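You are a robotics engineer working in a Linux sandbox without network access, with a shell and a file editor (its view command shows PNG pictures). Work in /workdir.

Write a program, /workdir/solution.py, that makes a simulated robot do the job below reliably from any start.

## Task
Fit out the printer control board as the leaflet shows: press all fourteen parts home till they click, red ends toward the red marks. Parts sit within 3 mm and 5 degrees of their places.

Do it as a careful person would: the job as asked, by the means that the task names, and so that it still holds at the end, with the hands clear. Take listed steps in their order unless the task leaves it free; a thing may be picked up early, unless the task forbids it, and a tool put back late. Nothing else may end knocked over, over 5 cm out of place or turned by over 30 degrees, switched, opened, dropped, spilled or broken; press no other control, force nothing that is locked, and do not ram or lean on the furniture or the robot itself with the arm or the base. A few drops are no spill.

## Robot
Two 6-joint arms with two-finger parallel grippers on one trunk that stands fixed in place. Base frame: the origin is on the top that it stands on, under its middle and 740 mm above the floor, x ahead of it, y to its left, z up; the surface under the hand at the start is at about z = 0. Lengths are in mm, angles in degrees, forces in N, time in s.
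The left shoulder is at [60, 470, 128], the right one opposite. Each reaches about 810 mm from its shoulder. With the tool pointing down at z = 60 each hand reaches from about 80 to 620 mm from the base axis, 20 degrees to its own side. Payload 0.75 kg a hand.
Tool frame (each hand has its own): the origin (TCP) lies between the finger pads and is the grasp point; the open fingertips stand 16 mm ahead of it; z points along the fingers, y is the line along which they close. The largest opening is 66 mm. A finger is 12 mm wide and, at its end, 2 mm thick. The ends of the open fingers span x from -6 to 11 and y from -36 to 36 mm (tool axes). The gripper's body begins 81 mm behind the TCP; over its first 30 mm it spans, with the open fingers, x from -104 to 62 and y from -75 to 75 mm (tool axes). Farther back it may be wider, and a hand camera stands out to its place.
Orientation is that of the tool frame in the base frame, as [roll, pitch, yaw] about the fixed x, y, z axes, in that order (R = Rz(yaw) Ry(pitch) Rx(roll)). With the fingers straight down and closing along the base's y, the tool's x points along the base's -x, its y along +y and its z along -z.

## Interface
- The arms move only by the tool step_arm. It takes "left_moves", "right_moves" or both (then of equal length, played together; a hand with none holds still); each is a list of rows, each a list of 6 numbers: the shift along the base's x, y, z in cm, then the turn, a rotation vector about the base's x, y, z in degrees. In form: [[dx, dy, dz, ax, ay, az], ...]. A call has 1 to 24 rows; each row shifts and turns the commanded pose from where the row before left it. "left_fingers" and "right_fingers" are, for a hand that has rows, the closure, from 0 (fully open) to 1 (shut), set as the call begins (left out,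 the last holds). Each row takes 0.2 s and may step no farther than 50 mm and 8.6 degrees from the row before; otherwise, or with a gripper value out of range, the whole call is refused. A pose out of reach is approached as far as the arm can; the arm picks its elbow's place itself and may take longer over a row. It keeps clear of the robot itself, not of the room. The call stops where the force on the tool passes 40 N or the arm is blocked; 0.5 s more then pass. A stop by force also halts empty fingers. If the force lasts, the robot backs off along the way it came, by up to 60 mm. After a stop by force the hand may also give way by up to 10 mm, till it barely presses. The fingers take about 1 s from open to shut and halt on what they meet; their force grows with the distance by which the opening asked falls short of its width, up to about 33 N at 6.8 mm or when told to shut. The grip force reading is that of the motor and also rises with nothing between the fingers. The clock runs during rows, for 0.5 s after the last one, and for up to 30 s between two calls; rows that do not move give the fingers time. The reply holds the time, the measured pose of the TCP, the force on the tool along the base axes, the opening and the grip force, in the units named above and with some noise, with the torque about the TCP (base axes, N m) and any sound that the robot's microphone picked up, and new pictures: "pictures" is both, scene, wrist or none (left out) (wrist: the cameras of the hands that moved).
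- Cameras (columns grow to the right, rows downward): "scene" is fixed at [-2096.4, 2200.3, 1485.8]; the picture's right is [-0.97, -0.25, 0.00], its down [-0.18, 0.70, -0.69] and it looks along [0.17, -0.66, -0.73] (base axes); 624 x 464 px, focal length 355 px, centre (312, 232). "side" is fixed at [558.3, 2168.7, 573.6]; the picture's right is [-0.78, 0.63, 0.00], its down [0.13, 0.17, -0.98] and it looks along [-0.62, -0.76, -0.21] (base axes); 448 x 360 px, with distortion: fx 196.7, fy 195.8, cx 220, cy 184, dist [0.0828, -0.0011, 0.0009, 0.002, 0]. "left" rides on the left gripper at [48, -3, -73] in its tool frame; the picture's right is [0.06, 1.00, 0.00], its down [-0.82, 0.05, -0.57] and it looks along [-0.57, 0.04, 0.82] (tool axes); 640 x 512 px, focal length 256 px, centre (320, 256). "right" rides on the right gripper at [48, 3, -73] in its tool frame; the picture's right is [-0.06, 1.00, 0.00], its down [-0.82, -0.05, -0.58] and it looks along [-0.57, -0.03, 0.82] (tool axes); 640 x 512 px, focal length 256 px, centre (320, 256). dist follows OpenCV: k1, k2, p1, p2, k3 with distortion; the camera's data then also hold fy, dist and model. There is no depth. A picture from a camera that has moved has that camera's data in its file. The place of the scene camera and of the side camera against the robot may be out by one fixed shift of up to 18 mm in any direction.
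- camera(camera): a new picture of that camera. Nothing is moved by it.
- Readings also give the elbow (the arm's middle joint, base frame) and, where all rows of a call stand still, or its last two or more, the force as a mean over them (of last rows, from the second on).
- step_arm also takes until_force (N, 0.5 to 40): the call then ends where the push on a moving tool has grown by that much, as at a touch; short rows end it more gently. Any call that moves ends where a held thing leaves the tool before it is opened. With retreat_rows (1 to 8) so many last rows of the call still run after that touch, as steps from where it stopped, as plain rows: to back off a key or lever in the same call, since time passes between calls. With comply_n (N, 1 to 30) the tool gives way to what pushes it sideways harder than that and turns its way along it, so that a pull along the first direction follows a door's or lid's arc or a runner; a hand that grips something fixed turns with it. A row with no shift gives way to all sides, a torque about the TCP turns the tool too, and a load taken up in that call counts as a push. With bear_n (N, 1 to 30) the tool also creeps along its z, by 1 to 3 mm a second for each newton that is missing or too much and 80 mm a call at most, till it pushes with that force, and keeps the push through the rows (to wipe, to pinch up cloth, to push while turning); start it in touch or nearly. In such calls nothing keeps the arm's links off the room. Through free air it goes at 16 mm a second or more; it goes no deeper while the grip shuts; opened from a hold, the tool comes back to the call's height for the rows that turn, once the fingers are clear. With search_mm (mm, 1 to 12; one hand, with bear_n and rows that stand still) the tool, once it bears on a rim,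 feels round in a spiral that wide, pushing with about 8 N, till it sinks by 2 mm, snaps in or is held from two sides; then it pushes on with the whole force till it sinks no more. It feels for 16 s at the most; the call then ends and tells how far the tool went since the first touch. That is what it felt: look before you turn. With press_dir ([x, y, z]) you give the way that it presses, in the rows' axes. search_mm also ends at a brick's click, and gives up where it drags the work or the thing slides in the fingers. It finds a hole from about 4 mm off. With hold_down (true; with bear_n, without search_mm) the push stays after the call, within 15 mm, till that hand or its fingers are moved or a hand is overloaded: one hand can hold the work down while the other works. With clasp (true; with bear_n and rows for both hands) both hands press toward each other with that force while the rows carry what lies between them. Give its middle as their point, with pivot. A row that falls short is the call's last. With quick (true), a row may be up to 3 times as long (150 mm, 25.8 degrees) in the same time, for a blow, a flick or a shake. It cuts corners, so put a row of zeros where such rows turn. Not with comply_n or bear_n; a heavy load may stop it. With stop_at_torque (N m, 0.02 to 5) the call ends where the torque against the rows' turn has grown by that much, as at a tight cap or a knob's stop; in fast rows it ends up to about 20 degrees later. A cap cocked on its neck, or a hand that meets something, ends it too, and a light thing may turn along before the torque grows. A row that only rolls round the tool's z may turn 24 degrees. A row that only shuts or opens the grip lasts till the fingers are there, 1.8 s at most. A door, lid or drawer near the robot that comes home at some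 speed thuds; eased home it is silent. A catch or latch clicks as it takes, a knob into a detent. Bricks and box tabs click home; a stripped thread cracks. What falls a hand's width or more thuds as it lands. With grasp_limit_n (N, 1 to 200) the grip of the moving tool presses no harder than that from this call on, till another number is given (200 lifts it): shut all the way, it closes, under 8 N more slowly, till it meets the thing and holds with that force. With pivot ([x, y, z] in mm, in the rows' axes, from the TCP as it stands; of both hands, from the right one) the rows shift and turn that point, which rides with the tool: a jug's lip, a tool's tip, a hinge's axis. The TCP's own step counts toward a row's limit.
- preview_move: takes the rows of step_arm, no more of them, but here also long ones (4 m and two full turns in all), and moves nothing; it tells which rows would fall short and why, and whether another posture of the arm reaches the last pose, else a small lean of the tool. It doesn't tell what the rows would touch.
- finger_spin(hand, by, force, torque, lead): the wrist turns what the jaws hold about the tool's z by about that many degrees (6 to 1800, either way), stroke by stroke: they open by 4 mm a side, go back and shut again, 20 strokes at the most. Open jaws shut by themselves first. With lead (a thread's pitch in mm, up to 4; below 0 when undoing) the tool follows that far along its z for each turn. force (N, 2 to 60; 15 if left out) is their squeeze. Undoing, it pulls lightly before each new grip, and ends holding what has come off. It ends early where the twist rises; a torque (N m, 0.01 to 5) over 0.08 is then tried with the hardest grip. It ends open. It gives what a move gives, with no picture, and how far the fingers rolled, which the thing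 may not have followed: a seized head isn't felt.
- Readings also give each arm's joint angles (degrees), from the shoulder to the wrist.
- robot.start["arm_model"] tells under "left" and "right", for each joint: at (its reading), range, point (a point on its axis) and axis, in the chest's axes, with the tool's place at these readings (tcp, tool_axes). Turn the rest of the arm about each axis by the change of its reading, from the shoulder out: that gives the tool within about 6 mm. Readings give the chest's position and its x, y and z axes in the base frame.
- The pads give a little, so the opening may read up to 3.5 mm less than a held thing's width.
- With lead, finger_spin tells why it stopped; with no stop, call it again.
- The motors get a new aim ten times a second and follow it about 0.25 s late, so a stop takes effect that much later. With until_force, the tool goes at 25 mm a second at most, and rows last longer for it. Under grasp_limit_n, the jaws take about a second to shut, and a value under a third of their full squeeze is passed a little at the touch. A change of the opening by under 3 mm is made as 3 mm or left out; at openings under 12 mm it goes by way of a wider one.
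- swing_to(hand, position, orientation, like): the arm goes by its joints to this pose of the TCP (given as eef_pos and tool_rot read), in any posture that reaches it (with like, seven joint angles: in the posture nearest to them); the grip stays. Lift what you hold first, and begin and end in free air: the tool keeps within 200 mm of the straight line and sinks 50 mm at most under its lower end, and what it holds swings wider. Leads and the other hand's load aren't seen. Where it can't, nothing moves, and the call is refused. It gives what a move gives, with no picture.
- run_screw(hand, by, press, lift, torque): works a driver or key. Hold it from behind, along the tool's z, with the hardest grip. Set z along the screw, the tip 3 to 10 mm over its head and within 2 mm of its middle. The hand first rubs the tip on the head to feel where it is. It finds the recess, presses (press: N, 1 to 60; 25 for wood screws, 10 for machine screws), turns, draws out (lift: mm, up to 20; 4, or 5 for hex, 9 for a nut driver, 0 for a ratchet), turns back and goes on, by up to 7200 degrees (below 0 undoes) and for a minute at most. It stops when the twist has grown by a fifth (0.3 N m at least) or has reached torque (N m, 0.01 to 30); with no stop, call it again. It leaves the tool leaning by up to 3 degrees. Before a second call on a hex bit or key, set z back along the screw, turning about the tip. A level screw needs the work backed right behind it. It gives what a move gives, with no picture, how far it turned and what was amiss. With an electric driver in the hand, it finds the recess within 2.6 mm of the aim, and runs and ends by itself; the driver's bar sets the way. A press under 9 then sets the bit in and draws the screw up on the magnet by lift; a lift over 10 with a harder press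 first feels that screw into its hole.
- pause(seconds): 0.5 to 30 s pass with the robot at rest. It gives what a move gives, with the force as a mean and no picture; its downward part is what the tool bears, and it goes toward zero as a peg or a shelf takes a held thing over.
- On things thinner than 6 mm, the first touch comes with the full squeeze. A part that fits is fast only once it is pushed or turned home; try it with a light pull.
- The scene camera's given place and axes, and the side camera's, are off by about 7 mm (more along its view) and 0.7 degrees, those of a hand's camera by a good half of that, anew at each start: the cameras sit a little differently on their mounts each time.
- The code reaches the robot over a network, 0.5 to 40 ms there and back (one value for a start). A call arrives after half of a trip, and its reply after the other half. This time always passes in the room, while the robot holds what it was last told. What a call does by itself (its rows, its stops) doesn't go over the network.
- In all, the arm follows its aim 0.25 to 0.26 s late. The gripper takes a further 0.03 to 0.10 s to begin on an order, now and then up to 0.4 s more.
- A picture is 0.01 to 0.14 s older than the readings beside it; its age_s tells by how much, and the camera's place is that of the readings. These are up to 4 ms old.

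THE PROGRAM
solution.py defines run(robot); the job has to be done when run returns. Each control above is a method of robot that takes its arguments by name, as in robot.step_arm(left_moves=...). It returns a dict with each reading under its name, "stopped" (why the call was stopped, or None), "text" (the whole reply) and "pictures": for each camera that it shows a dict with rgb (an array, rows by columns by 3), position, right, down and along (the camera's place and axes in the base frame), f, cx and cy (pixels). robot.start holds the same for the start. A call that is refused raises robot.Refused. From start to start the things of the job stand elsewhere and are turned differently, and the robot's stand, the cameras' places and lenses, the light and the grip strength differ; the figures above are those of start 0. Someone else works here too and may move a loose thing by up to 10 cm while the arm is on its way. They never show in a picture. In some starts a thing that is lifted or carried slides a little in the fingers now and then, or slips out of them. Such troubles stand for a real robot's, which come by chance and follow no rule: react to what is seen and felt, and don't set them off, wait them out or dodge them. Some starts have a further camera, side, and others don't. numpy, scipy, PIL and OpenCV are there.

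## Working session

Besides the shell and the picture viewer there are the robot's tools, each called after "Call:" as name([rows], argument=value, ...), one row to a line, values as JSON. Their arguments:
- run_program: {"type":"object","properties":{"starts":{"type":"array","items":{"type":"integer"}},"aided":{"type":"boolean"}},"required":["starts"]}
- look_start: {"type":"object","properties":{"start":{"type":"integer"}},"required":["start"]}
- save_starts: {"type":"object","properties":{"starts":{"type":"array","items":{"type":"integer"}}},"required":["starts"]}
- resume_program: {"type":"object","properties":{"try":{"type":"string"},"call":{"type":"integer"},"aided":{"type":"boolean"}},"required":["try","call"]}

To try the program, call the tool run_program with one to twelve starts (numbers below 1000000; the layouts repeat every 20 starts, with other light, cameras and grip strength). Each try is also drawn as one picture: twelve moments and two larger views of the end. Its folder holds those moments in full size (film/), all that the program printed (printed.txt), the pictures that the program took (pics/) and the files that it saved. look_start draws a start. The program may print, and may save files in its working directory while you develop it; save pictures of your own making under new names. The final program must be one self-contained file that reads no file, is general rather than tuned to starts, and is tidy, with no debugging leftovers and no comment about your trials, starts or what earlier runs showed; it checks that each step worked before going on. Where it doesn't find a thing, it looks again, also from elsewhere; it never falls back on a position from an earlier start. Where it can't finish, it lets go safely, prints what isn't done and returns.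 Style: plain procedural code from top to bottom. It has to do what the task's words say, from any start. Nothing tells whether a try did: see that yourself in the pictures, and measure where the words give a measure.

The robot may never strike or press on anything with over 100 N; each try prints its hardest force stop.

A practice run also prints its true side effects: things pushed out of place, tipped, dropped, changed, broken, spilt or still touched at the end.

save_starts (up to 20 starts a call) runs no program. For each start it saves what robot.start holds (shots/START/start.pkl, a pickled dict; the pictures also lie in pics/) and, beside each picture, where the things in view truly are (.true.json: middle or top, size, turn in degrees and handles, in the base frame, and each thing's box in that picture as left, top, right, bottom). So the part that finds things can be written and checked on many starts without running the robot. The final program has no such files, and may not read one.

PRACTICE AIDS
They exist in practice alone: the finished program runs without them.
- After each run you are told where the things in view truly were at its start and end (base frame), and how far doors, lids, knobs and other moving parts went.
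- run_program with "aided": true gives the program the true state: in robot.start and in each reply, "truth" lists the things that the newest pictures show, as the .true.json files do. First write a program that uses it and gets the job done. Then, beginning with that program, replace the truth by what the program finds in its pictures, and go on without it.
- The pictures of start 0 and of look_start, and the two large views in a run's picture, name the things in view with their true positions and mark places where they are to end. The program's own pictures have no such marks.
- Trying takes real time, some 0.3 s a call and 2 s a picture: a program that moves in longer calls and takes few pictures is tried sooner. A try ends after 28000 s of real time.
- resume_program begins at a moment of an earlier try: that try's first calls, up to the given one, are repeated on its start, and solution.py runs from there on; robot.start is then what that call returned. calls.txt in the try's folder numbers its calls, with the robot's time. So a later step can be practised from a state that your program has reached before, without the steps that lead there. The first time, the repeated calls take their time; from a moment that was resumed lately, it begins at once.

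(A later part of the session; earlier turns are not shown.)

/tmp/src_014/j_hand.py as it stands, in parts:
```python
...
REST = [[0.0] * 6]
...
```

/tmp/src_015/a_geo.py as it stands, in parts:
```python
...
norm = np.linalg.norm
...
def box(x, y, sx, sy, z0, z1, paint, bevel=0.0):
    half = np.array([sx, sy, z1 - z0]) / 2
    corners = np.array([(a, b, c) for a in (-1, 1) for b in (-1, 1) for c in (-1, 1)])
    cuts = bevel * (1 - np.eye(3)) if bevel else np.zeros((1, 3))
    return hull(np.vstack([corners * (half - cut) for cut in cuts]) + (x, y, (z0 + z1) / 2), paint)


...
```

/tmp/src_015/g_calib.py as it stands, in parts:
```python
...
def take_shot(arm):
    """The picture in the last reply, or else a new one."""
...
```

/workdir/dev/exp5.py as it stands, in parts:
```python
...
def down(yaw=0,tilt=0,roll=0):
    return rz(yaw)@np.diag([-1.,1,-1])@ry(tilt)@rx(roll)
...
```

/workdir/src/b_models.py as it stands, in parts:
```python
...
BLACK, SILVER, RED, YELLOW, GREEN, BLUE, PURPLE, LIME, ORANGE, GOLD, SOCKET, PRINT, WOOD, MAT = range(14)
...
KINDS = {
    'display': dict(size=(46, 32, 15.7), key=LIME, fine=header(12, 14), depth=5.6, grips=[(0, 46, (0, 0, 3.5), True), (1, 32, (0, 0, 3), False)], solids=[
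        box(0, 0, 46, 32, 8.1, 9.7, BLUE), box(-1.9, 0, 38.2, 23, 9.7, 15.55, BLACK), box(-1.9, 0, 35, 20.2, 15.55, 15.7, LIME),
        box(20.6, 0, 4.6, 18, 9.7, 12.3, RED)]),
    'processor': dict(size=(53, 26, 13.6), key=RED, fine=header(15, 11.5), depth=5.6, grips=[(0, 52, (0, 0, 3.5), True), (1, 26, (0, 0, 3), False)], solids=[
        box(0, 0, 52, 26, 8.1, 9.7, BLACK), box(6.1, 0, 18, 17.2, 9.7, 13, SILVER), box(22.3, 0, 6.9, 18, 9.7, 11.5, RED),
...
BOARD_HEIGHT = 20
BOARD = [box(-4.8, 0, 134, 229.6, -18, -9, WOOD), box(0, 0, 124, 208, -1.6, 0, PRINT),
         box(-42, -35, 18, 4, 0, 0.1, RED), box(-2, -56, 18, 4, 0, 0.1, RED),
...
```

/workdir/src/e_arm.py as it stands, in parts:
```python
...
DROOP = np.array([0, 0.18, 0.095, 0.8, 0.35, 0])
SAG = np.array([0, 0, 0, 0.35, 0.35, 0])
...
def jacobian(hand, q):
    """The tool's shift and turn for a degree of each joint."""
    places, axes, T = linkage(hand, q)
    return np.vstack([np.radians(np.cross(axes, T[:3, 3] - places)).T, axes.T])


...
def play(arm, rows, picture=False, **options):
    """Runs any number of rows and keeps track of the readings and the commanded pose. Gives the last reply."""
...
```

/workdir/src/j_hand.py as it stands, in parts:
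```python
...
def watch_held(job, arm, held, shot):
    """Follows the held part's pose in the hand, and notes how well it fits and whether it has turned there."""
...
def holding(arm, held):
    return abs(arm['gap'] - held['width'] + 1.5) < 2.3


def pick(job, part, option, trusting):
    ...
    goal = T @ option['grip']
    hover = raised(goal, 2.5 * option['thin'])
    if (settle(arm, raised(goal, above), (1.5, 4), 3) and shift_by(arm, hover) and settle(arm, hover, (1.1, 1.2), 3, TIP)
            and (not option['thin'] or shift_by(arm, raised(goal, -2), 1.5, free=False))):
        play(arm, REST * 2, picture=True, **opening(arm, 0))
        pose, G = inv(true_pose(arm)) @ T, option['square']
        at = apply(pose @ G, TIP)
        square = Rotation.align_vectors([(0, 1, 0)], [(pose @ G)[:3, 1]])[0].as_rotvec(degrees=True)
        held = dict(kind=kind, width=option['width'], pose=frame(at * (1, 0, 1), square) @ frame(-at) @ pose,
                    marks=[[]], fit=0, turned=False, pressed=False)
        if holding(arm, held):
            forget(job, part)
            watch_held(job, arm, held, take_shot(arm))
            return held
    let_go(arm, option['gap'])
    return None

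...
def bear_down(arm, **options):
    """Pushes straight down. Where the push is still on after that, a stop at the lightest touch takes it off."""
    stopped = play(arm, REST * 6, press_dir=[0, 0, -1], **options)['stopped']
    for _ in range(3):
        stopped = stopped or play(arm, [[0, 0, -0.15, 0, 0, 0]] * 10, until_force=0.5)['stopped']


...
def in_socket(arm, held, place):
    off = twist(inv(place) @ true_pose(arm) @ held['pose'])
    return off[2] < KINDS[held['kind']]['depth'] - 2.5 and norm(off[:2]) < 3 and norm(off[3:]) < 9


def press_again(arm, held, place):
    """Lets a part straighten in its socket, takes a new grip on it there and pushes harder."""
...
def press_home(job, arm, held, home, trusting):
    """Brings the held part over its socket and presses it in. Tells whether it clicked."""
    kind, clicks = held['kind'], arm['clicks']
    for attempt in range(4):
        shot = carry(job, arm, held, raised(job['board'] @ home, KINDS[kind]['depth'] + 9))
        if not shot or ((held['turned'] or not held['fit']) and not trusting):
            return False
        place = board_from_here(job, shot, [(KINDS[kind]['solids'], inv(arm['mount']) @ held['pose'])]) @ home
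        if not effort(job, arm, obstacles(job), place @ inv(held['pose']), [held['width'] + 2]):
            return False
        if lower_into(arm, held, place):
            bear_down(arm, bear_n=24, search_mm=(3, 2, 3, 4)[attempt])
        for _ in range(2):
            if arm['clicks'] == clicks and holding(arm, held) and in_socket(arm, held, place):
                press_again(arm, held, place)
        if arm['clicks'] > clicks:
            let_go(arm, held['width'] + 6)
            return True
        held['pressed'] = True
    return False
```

View /tmp/b.png

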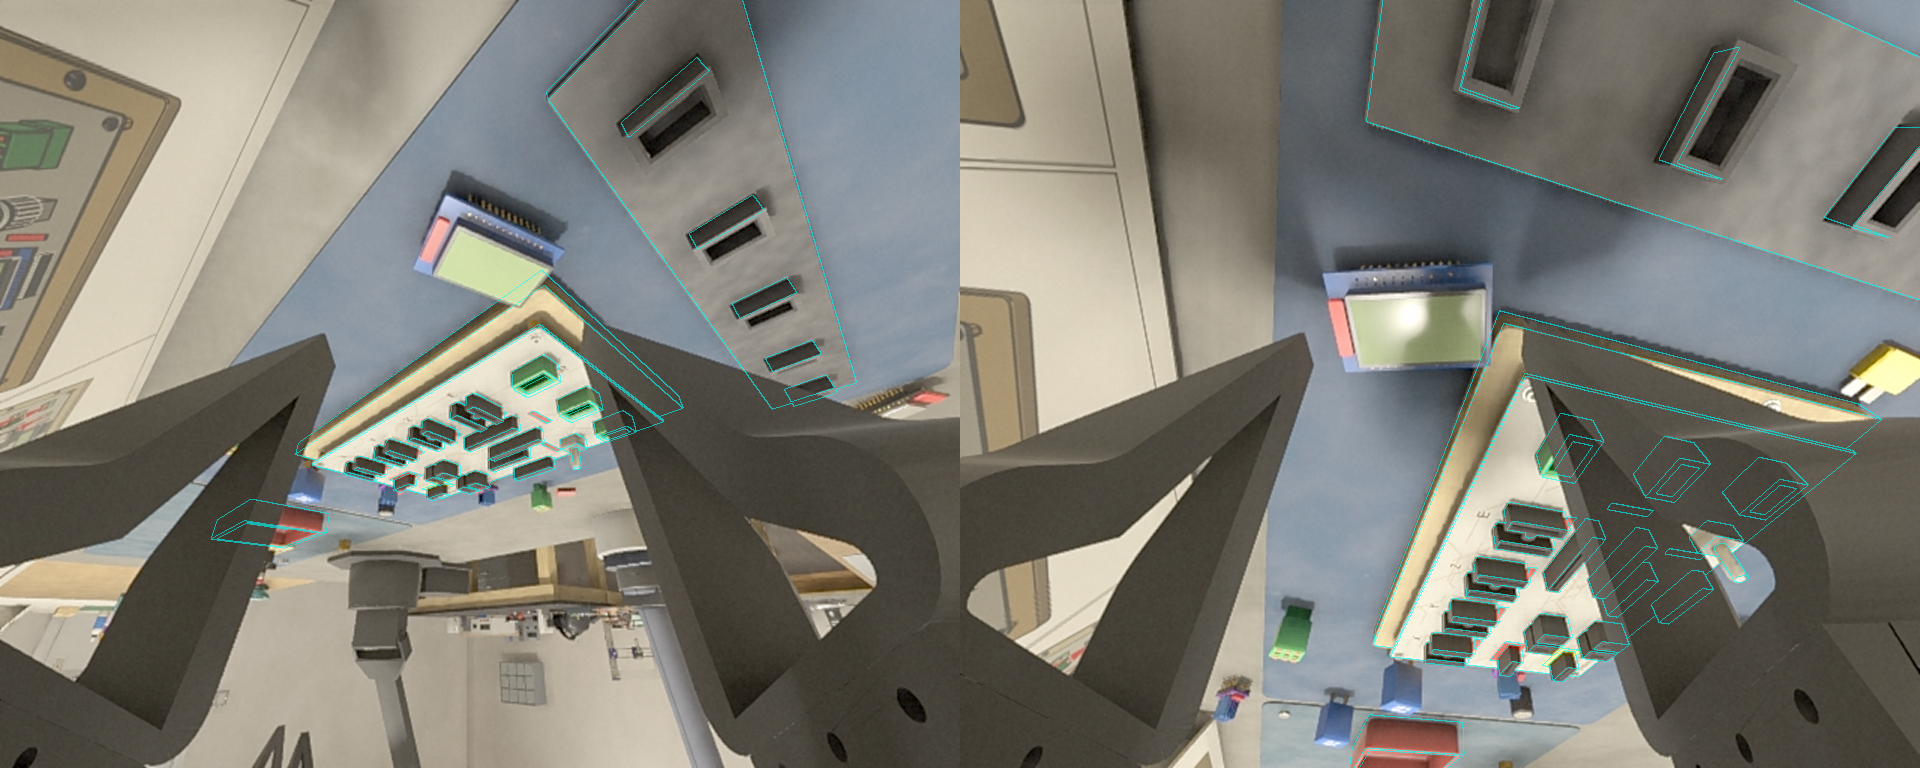

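```bash
cd /workdir; cp -r src /tmp/src_017; python3 - <<'E'
import re
def sub(f,a,b):
    s=open(f).read(); assert s.count(a)==1,(f,a,s.count(a)); open(f,'w').write(s.replace(a,b))
sub('src/b_models.py',"box(-4.8, 0, 134, 229.6, -18, -9, WOOD)","box(0, 0, 143.6, 229.6, -18, -9, WOOD)")
sub('src/j_hand.py','''    """Pushes straight down. Where the push is still on after that, a stop at the lightest touch takes it off."""
    stopped = play(arm, REST * 6, press_dir=[0, 0, -1], **options)['stopped']
''','''    """Pushes straight down, aiming against the way that the soft joints give. A stop at the lightest touch then takes the push off."""
    J = jacobian(arm['hand'], arm['q'])[:3]
    give = J @ ((DROOP + SAG) * J[2]) * (0.75, 0.75, 1)
    stopped = play(arm, REST * 6, press_dir=(-give / norm(give)).tolist(), **options)['stopped']
''')
sub('src/j_hand.py','''    for attempt in range(4):
        shot = carry''','''    for attempt in range(1 if held['thin'] else 4):
        shot = carry''')
sub('src/j_hand.py','''        for _ in range(2):
            if arm['clicks'] == clicks and holding(arm, held) and in_socket(arm, held, place):
                press_again(arm, held, place)
''','''        if arm['clicks'] == clicks and in_socket(arm, held, place):
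            bear_down(arm, bear_n=26)
        held['pressed'] = True
        if arm['clicks'] == clicks and in_socket(arm, held, place):
            watch_held(job, arm, held, take_shot(arm))
        for _ in range(2):
            if arm['clicks'] == clicks and in_socket(arm, held, place):
                press_again(arm, held, place)
''')
sub('src/j_hand.py','''            return True
        held['pressed'] = True
    return False''','''            return True
    return False''')
sub('src/j_hand.py','''    return off[2] < KINDS[held['kind']]['depth'] - 2.5 and''','''    return holding(arm, held) and off[2] < KINDS[held['kind']]['depth'] - 2.5 and''')
sub('src/j_hand.py',"held = dict(kind=kind, width=option['width'], pose=","held = dict(kind=kind, width=option['width'], thin=option['thin'], pose=")
E
cat src/c_vis.py | sed -n 1,200p; sed -n 60,170p src/g_calib.py; ./mk dev/z_log.py
```

```text
# Drawing the models and fitting them to pictures.

def render(bodies, lens, window, scale, up):
    """Draws (solids, pose in the camera) pairs. Gives inverse depth, face number, and each face's body, paint and shade."""
    f, cx, cy = lens
    u0, v0, u1, v1 = window
    xs = (((np.arange(round((u1 - u0) * scale)) + 0.5) / scale + u0 - cx) / f).astype('f')
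    ys = (((np.arange(round((v1 - v0) * scale)) + 0.5) / scale + v0 - cy) / f).astype('f')
    near = np.zeros((len(ys), len(xs)), 'f')
    face = np.zeros(near.shape, np.int32)
    owners, paints, shades = [-1], [0], [0]
    for index, (solids, T) in enumerate(bodies):
        for points, planes, paint in solids:
            q = points @ T[:3, :3].T + T[:3, 3]
            if q[:, 2].max() < 1:
                continue
            q = q[:, :2] / np.maximum(q[:, 2:], 1e-3)
            i0, i1 = np.searchsorted(xs, (q[:, 0].min(), q[:, 0].max()))
            j0, j1 = np.searchsorted(ys, (q[:, 1].min(), q[:, 1].max()))
            if i0 == i1 or j0 == j1:
                continue
            n = planes[:, :3] @ T[:3, :3].T
            d = planes[:, 3] - n @ T[:3, 3] + 1e-7
            front = d > 0
            if not front.any():
                continue
            k = (-n / d[:, None]).astype('f')
            w = (k[:, :1] * xs[i0:i1])[:, None, :] + (k[:, 1:2] * ys[j0:j1] + k[:, 2:])[:, :, None]
            entry = w[front].min(0)
            hit = (entry > w[~front].max(0)) & (entry > near[j0:j1, i0:i1])
            near[j0:j1, i0:i1][hit] = entry[hit]
            face[j0:j1, i0:i1][hit] = len(owners) + w[:, hit][front].argmin(0)
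            owners += [index] * int(front.sum())
            paints += [paint] * int(front.sum())
            shades += list(0.62 + 0.38 * np.clip(n[front] @ up, -0.4, 1))
    return near, face, np.array(owners), np.array(paints), np.array(shades, 'f')[:, None]


def cover_of(shot, bodies):
    height, width = shot['rgb'].shape[:2]
    face = render(bodies, shot['lens'], (0, 0, width, height), 0.5, shot['up'])[1]
    return cv2.resize((face > 0).astype('u1'), (width, height), interpolation=cv2.INTER_NEAREST) > 0


def project(lens, points):
    return points[..., :2] / np.maximum(points[..., 2:], 1e-3) * lens[0] + lens[1:]


def window_of(shot, solids, T, margin):
    uv = project(shot['lens'], apply(T, corners_of(solids)))
    size = shot['rgb'].shape[1::-1]
    return (*np.clip(uv.min(0) - margin, 0, size).astype(int), *np.clip(uv.max(0) + margin + 1, 0, size).astype(int))


def fill_in(image, known, sigma):
    """The image with its unknown pixels filled from the known ones around them."""
    known = known.astype('f')[..., None]
    total, weight = image * known, known + 0
    for s, share in ((sigma, 1e-2), (4 * sigma, 1e-4)):
        total = total + share * cv2.GaussianBlur(image * known, (0, 0), s)
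        weight = weight + share * cv2.GaussianBlur(known, (0, 0), s)[..., None]
    return total / (weight + 1e-9)


def grow(mask, by):
    return cv2.dilate(mask.astype('u1'), cv2.getStructuringElement(cv2.MORPH_ELLIPSE, (2 * by + 1,) * 2)) > 0


def sample(image, uv):
    return cv2.remap(image, uv.astype('f'), None, cv2.INTER_LINEAR, borderMode=cv2.BORDER_REPLICATE)


def match_edges(shot, solids, T, others, reach, scale, own_colours=False):
    """Finds the edges of the drawn body in the picture, each along its normal."""
    window = u0, v0, u1, v1 = window_of(shot, solids, T, reach + 6)
    if min(u1 - u0, v1 - v0) < 12:
        return None
    near, face, owners, paints, shades = render([(solids, T)] + others, shot['lens'], window, scale, shot['up'])
    colours = PAINTS[paints] * shades
    real = shot['rgb'][v0:v1, u0:u1]
    size = (u1 - u0, v1 - v0)
    small = cv2.resize(face, size, interpolation=cv2.INTER_NEAREST_EXACT)
    hidden = shot['hidden'][v0:v1, u0:u1]
    if own_colours:
        clean = cv2.morphologyEx(small.astype('f'), cv2.MORPH_GRADIENT, np.ones((3, 3))) == 0
        trust = (np.where(clean, 1, 0.15) * (small > 0) * ~hidden).ravel()
        count = np.bincount(small.ravel(), trust, len(colours))[:, None]
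        total = np.stack([np.bincount(small.ravel(), trust * real[..., c].ravel(), len(colours)) for c in range(3)], 1)
        alike = (paints[:, None] == paints) & (owners[:, None] == owners)
        colours = colours * (alike @ total + 8 * colours) / (alike @ (count * colours) + 8 * colours + 1e-3)
        colours = ((total + 3 * colours) / (count + 3)).astype('f')
    drawn = cv2.resize(colours[face], size, interpolation=cv2.INTER_AREA)
    cover = cv2.resize((face > 0).astype('f'), size, interpolation=cv2.INTER_AREA)
    if cover.min() < 1:
        drawn += (1 - cover[..., None]) * fill_in(real, ~grow((cover > 0) | hidden, min(reach, 3)), 2)
    drawn = cv2.GaussianBlur(drawn, (0, 0), 0.7)
    gx, gy = cv2.Sobel(drawn, -1, 1, 0) / 8, cv2.Sobel(drawn, -1, 0, 1) / 8
    xx, xy, yy = (gx * gx).sum(2), (gx * gy).sum(2), (gy * gy).sum(2)
    strength = np.sqrt(xx + yy)
    angle = 0.5 * np.arctan2(2 * xy, xx - yy)
    nearest = cv2.resize(cv2.dilate(near, np.ones((2 * scale + 1,) * 2)), size, interpolation=cv2.INTER_NEAREST_EXACT)
    own = cv2.resize(cv2.dilate(near * (owners[face] == 0), np.ones((2 * scale + 1,) * 2)), size, interpolation=cv2.INTER_NEAREST_EXACT)
    usable = (strength > 5) & (own > 0) & (own == nearest) & ~grow(hidden, 2)
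    usable[:3] = usable[-3:] = usable[:, :3] = usable[:, -3:] = False
    v, u = np.nonzero(usable)
    if len(u) < 20:
        return None
    uv, n = np.c_[u, v].astype('f'), np.c_[np.cos(angle[v, u]), np.sin(angle[v, u])]
    ridge = np.flatnonzero(strength[v, u] >= sample(strength, np.stack([uv + n, uv - n], 1)).max(1))
    ridge = ridge[::len(ridge) // 1500 + 1]
    if len(ridge) < 12:
        return None
    u, v, uv, n = u[ridge], v[ridge], uv[ridge], n[ridge]
    along = np.c_[-n[:, 1], n[:, 0]]

    def slopes(image, half):
        line = uv[:, None] + np.arange(-half, half + 0.1, 0.5)[None, :, None] * n[:, None]
        profile = sum(sample(image, line + k * along[:, None]) for k in (-1, 0, 1)) / 3
        return profile[:, 2:] - profile[:, :-2], profile.mean((1, 2))

    wanted, level = slopes(drawn, 2.5)
    seen, light = slopes(real, 2.5 + reach)
    seen = np.lib.stride_tricks.sliding_window_view(seen, wanted.shape[1], axis=1)
    energy = (wanted ** 2).sum((1, 2))[:, None] + 1e-3
    floor = energy * (0.3 * (light + 20) / (level + 20))[:, None] ** 2
    fit = np.einsum('nkcs,nsc->nk', seen, wanted) / np.sqrt(energy * ((seen ** 2).sum((2, 3)) + floor + 150))
    shifts = np.arange(-reach, reach + 0.1, 0.5)
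    k = (fit * np.exp(-0.3 * (shifts / reach) ** 2))[:, 1:-1].argmax(1) + 1
    a, b, c = (fit[np.arange(len(k)), k + j] for j in (-1, 0, 1))
    offset = shifts[k] + 0.5 * np.clip(0.5 * (a - c) / np.minimum(a - 2 * b + c, -1e-6), -1, 1)
    weight = np.clip((b - 0.35) / 0.45, 0, 1) ** 2
    rays = np.c_[(uv + [u0 + 0.5, v0 + 0.5] - shot['lens'][1:]) / shot['lens'][0], np.ones(len(uv))]
    pull = np.c_[n, -(n * rays[:, :2]).sum(1)] * (shot['lens'][0] * own[v, u])[:, None] @ T[:3, :3]
    points = apply(inv(T), rays / own[v, u][:, None])
    return dict(J=np.c_[pull, np.radians(np.cross(points, pull))], offset=offset, weight=weight,
                drawn=drawn, real=real, inside=(own > 0) & ~hidden)


def fit_pose(shot, solids, T, spread, reaches, others=(), scale=1, own_colours=False, prior=None):
    """Refines a body's pose in the camera. Gives the pose, the share of its edges that fit, and the information matrix."""
    prior = T if prior is None else prior
    stiff = np.diag(1 / np.array(spread, float) ** 2) if np.ndim(spread) == 1 else inv(spread)
    for reach in reaches:
        m = match_edges(shot, solids, T, list(others), reach, scale, own_colours and reach <= 3)
        if m is None:
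            return prior, 0.0, np.zeros((6, 6))
        x, back = np.zeros(6), twist(inv(T) @ prior)
        for tolerance in np.array([1, 0.7, 0.5, 0.35, 0.25, 0.25]) * reach + 0.2:
            w = 0.3 * m['weight'] / (1 + ((m['offset'] - m['J'] @ x) / tolerance) ** 2) ** 2
            information = m['J'].T @ (m['J'] * w[:, None])
            x = np.linalg.solve(information + stiff, m['J'].T @ (w * m['offset']) + stiff @ back)
        T = T @ frame(x[:3], x[3:])
    return T, float(np.mean(m['weight'] * (abs(m['offset'] - m['J'] @ x) < 0.8))), information


def contrast(image, known, sigma):
    """Log colour less its local mean, and zero where unknown."""
    log, known = np.log(image + 25), known.astype('f')[..., None]
    mean = cv2.GaussianBlur(log * known, (0, 0), sigma) / (cv2.GaussianBlur(known, (0, 0), sigma)[..., None] + 1e-4)
    return cv2.GaussianBlur((log - mean) * known, (0, 0), 0.8)


def ground_point(shot, uv, height):
    ray = shot['pose'][:3, :3] @ np.r_[(np.array(uv) - shot['lens'][1:]) / shot['lens'][0], 1]
    return shot['pose'][:3, 3] + ray * (height - shot['pose'][2, 3]) / min(ray[2], -0.05)


def search_pose(shot, solids, ground, guesses):
    """Rough poses of a large flat body in the camera, where its drawing best matches the picture; the best first."""
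    height, width = shot['hidden'].shape
    size = (width // 4, height // 4)
    real = contrast(cv2.resize(shot['rgb'], size, interpolation=cv2.INTER_AREA), cv2.resize(shot['hidden'].astype('f'), size) < 0.01, 5)

    def slid(T, reach):
        C = inv(shot['pose']) @ T
        near, face, owners, paints, shades = render([(solids, C), (ground, C)], shot['lens'], (0, 0, width, height), 0.25, shot['up'])
        own = (owners[face] == 0) & ~shot['hidden'][2::4, 2::4]
        if own.sum() < 200:
            return 0, T
        drawn = contrast((PAINTS[paints] * shades)[face], face > 0, 5)
        match = cv2.matchTemplate(np.pad(real, ((reach, reach), (reach, reach), (0, 0))), drawn, cv2.TM_CCORR) / norm(drawn)
        _, score, _, at = cv2.minMaxLoc(match)
        uv = 4 * np.argwhere(own).mean(0)[::-1]
        return score, frame(ground_point(shot, uv + 4 * (np.array(at) - reach), T[2, 3]) - ground_point(shot, uv, T[2, 3])) @ T

    found = sorted((slid(slid(T, 20)[1], 6) for T in guesses), key=lambda f: -f[0])[:3]
    for step in (1, 1, 0.6, 0.4, 0.25):
        for change in np.diag([0, 0, 14, 4, 4, 4])[2:] * step:
            found = [max(f, *[slid(f[1] @ frame(s * change[:3], s * change[3:]), 4) for s in (-1, 1)], key=lambda f: f[0]) for f in found]
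    return [inv(shot['pose']) @ T for score, T in sorted(found, key=lambda f: -f[0])]
    spread = np.r_[[300, 300, 1.5, 0.1, 0.1, 30], [3, 1.5, 1.5, 3, 3, 3, 0.01, 0.05, 0.15, 0.2, 0.2, 0.01, 1, 1, 1.5, 0.5, 0.5, 0.5] * 2]
    for _ in range(4):
        board = job['board']
        H = np.diag(spread ** -2)
        b = H @ np.concatenate([[0, 0, BOARD_HEIGHT - board[2, 3], *-twist(board)[3:5], 0]]
                               + [np.r_[-arm['zero'], SAG - arm['sag'], -twist(arm['tool'])] for arm in job['arms']])
        for index, q, seen, weight in job['sights']:
            arm = job['arms'][index]
            load, tool = weights(arm['hand'], q), true_pose(arm, q)
            places, axes, _ = linkage(arm['hand'], q + arm['zero'] + arm['sag'] * load)
            miss = twist(inv(board) @ tool @ arm['mount'] @ seen)
            joints = turn_columns(board, places, axes)
            J = np.zeros((6, len(spread)))
            J[:, :6] = np.eye(6)
            J[:, 6 + 18 * index:24 + 18 * index] = -np.c_[joints, joints * load, np.vstack([board[:3, :3].T @ tool[:3, :3], np.zeros((3, 3))]),
                                                         turn_columns(board, tool[:3, 3], tool[:3, :3].T)]
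            weight = weight / (1 + miss @ weight @ miss / 30) ** (0.5 * (len(job['sights']) > 4))
            H, b = H + J.T @ weight @ J, b + J.T @ weight @ miss
        x = np.linalg.solve(H, b)
        job['board'] = board @ frame(x[:3], x[3:6])
        for arm, y in zip(job['arms'], x[6:].reshape(2, 18)):
            arm.update(zero=arm['zero'] + y[:6], sag=arm['sag'] + y[6:12], tool=arm['tool'] @ frame(y[12:15], y[15:]))


def board_solids(job):
    return BOARD + [solid for kind, T in job['seated'].values() for solid in moved(KINDS[kind]['solids'], T)]


def sight_board(job, arm, shot, guesses, reaches, spread):
    """Fits the board in a picture and keeps the sight for calibration. Gives its pose in the camera, or None."""
    best = None, 0, None
    for guess in guesses:
        best = max(best, fit_pose(shot, board_solids(job), guess, spread, reaches), key=lambda fit: fit[1])
        if best[1] > 0.6:
            break
    if best[1] < 0.42:
        return None
    noise = inv(best[2] + np.diag(np.array(spread) ** -2.0) / 100) + np.diag([0.5, 0.5, 0.5, 0.15, 0.15, 0.1]) ** 2
    job['sights'].append((int(arm is job['arms'][1]), shot['q'], best[0], inv(noise)))
    return best[0]


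def search_board(job, arm, shot, places):
    seen = sight_board(job, arm, shot, search_pose(shot, BOARD, GROUND, places), (8, 5, 3, 2), [30, 30, 30, 8, 8, 8])
    if seen is not None:
        if len(job['sights']) == 1:
            found = twist(shot['pose'] @ seen)
            job['board'] = frame((*found[:2], BOARD_HEIGHT), (0, 0, found[5]))
        calibrate(job)
    return seen is not None


def around(T):
    return [T @ frame((x, y, 0)) for x, y in ((0, 0), (30, 0), (-30, 0), (0, 30), (0, -30))]


def viewing(arm, target, distance, yaw, tilt, roll=0, slant=20):
    """The tool pose from which the camera has a place at this distance, so many degrees off the fingers' direction."""
    T = downward((0, 0, 0), yaw, tilt, roll)
    ray = np.array([-np.sin(np.radians(slant)), 0, np.cos(np.radians(slant))])
    return frame(target - apply(T, arm['mount'][:3, 3] + distance * ray)) @ T


def usable_view(job, arm, boxes, T, height):
    return (strain(backward(arm['hand'], T) - arm['zero']) < 0.8 and apply(T, finger_points(66))[:, 2].min() > floor_of(job) + height
            and min(room(job, boxes, T, 66)) > 20)


def find_board(job, arm):
    """Looks over the table till the board is seen."""
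    side = SIDE[arm['hand']]
    for x, y, yaw in ((340, 110, 0), (280, 160, 0), (300, 260, 0), (220, 60, 0)):
        travel(job, arm, drawn_in(arm, downward((x, y * side, 190), yaw)), picture=True)
        shot = take_shot(arm)
        places = [frame((a, b, BOARD_HEIGHT)) for a in (250, 310, 370) for b in range(-240, 241, 60)]
        if job['sights']:
            places = around(job['board'])
        if search_board(job, arm, shot, places):
            return True
    return False


def measure_arm(job, arm):
    """Finds the camera's mount and the board, then views the board from postures that differ widely."""
    shots = arm['shots']
    for closure, x in ((0.6, 290), (0.0, 330)):
        travel(job, arm, drawn_in(arm, downward((x, 130 * SIDE[arm['hand']], 200), 0, -8)), picture=True, **{arm['hand'] + '_fingers': closure})
        shots.append(take_shot(arm))
    measure_mount(arm, shots)
    if not find_board(job, arm):
        return False
    boxes, views, used = obstacles(job), [], [arm['q']]
    for distance in (190, 230, 280, 340, 400):
        views += [T for yaw in range(0, 360, 30) for tilt in (-30, -10, 10) for roll in (-20, 0, 20)
                  for T in [viewing(arm, job['board'][:3, 3], distance, yaw, tilt, roll)] if usable_view(job, arm, boxes, T, 90)]
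        if len(views) > 25:
            break
    for _ in range(min(6, len(views))):
        T = views.pop(int(np.argmax([min(norm((backward(arm['hand'], T) - q) * (2, 2, 1, 1, 1, 0.4)) for q in used) for T in views])))
        travel(job, arm, T, picture=True)
        used.append(arm['q'])
        shot = take_shot(arm)
        shots.append(shot)
        search_board(job, arm, shot, around(job['board']))
    before = arm['mount']
    measure_mount(arm, shots)
    arm['tool'] = arm['tool'] @ before @ inv(arm['mount'])
    calibrate(job)
    return True
1729 solution.py
```

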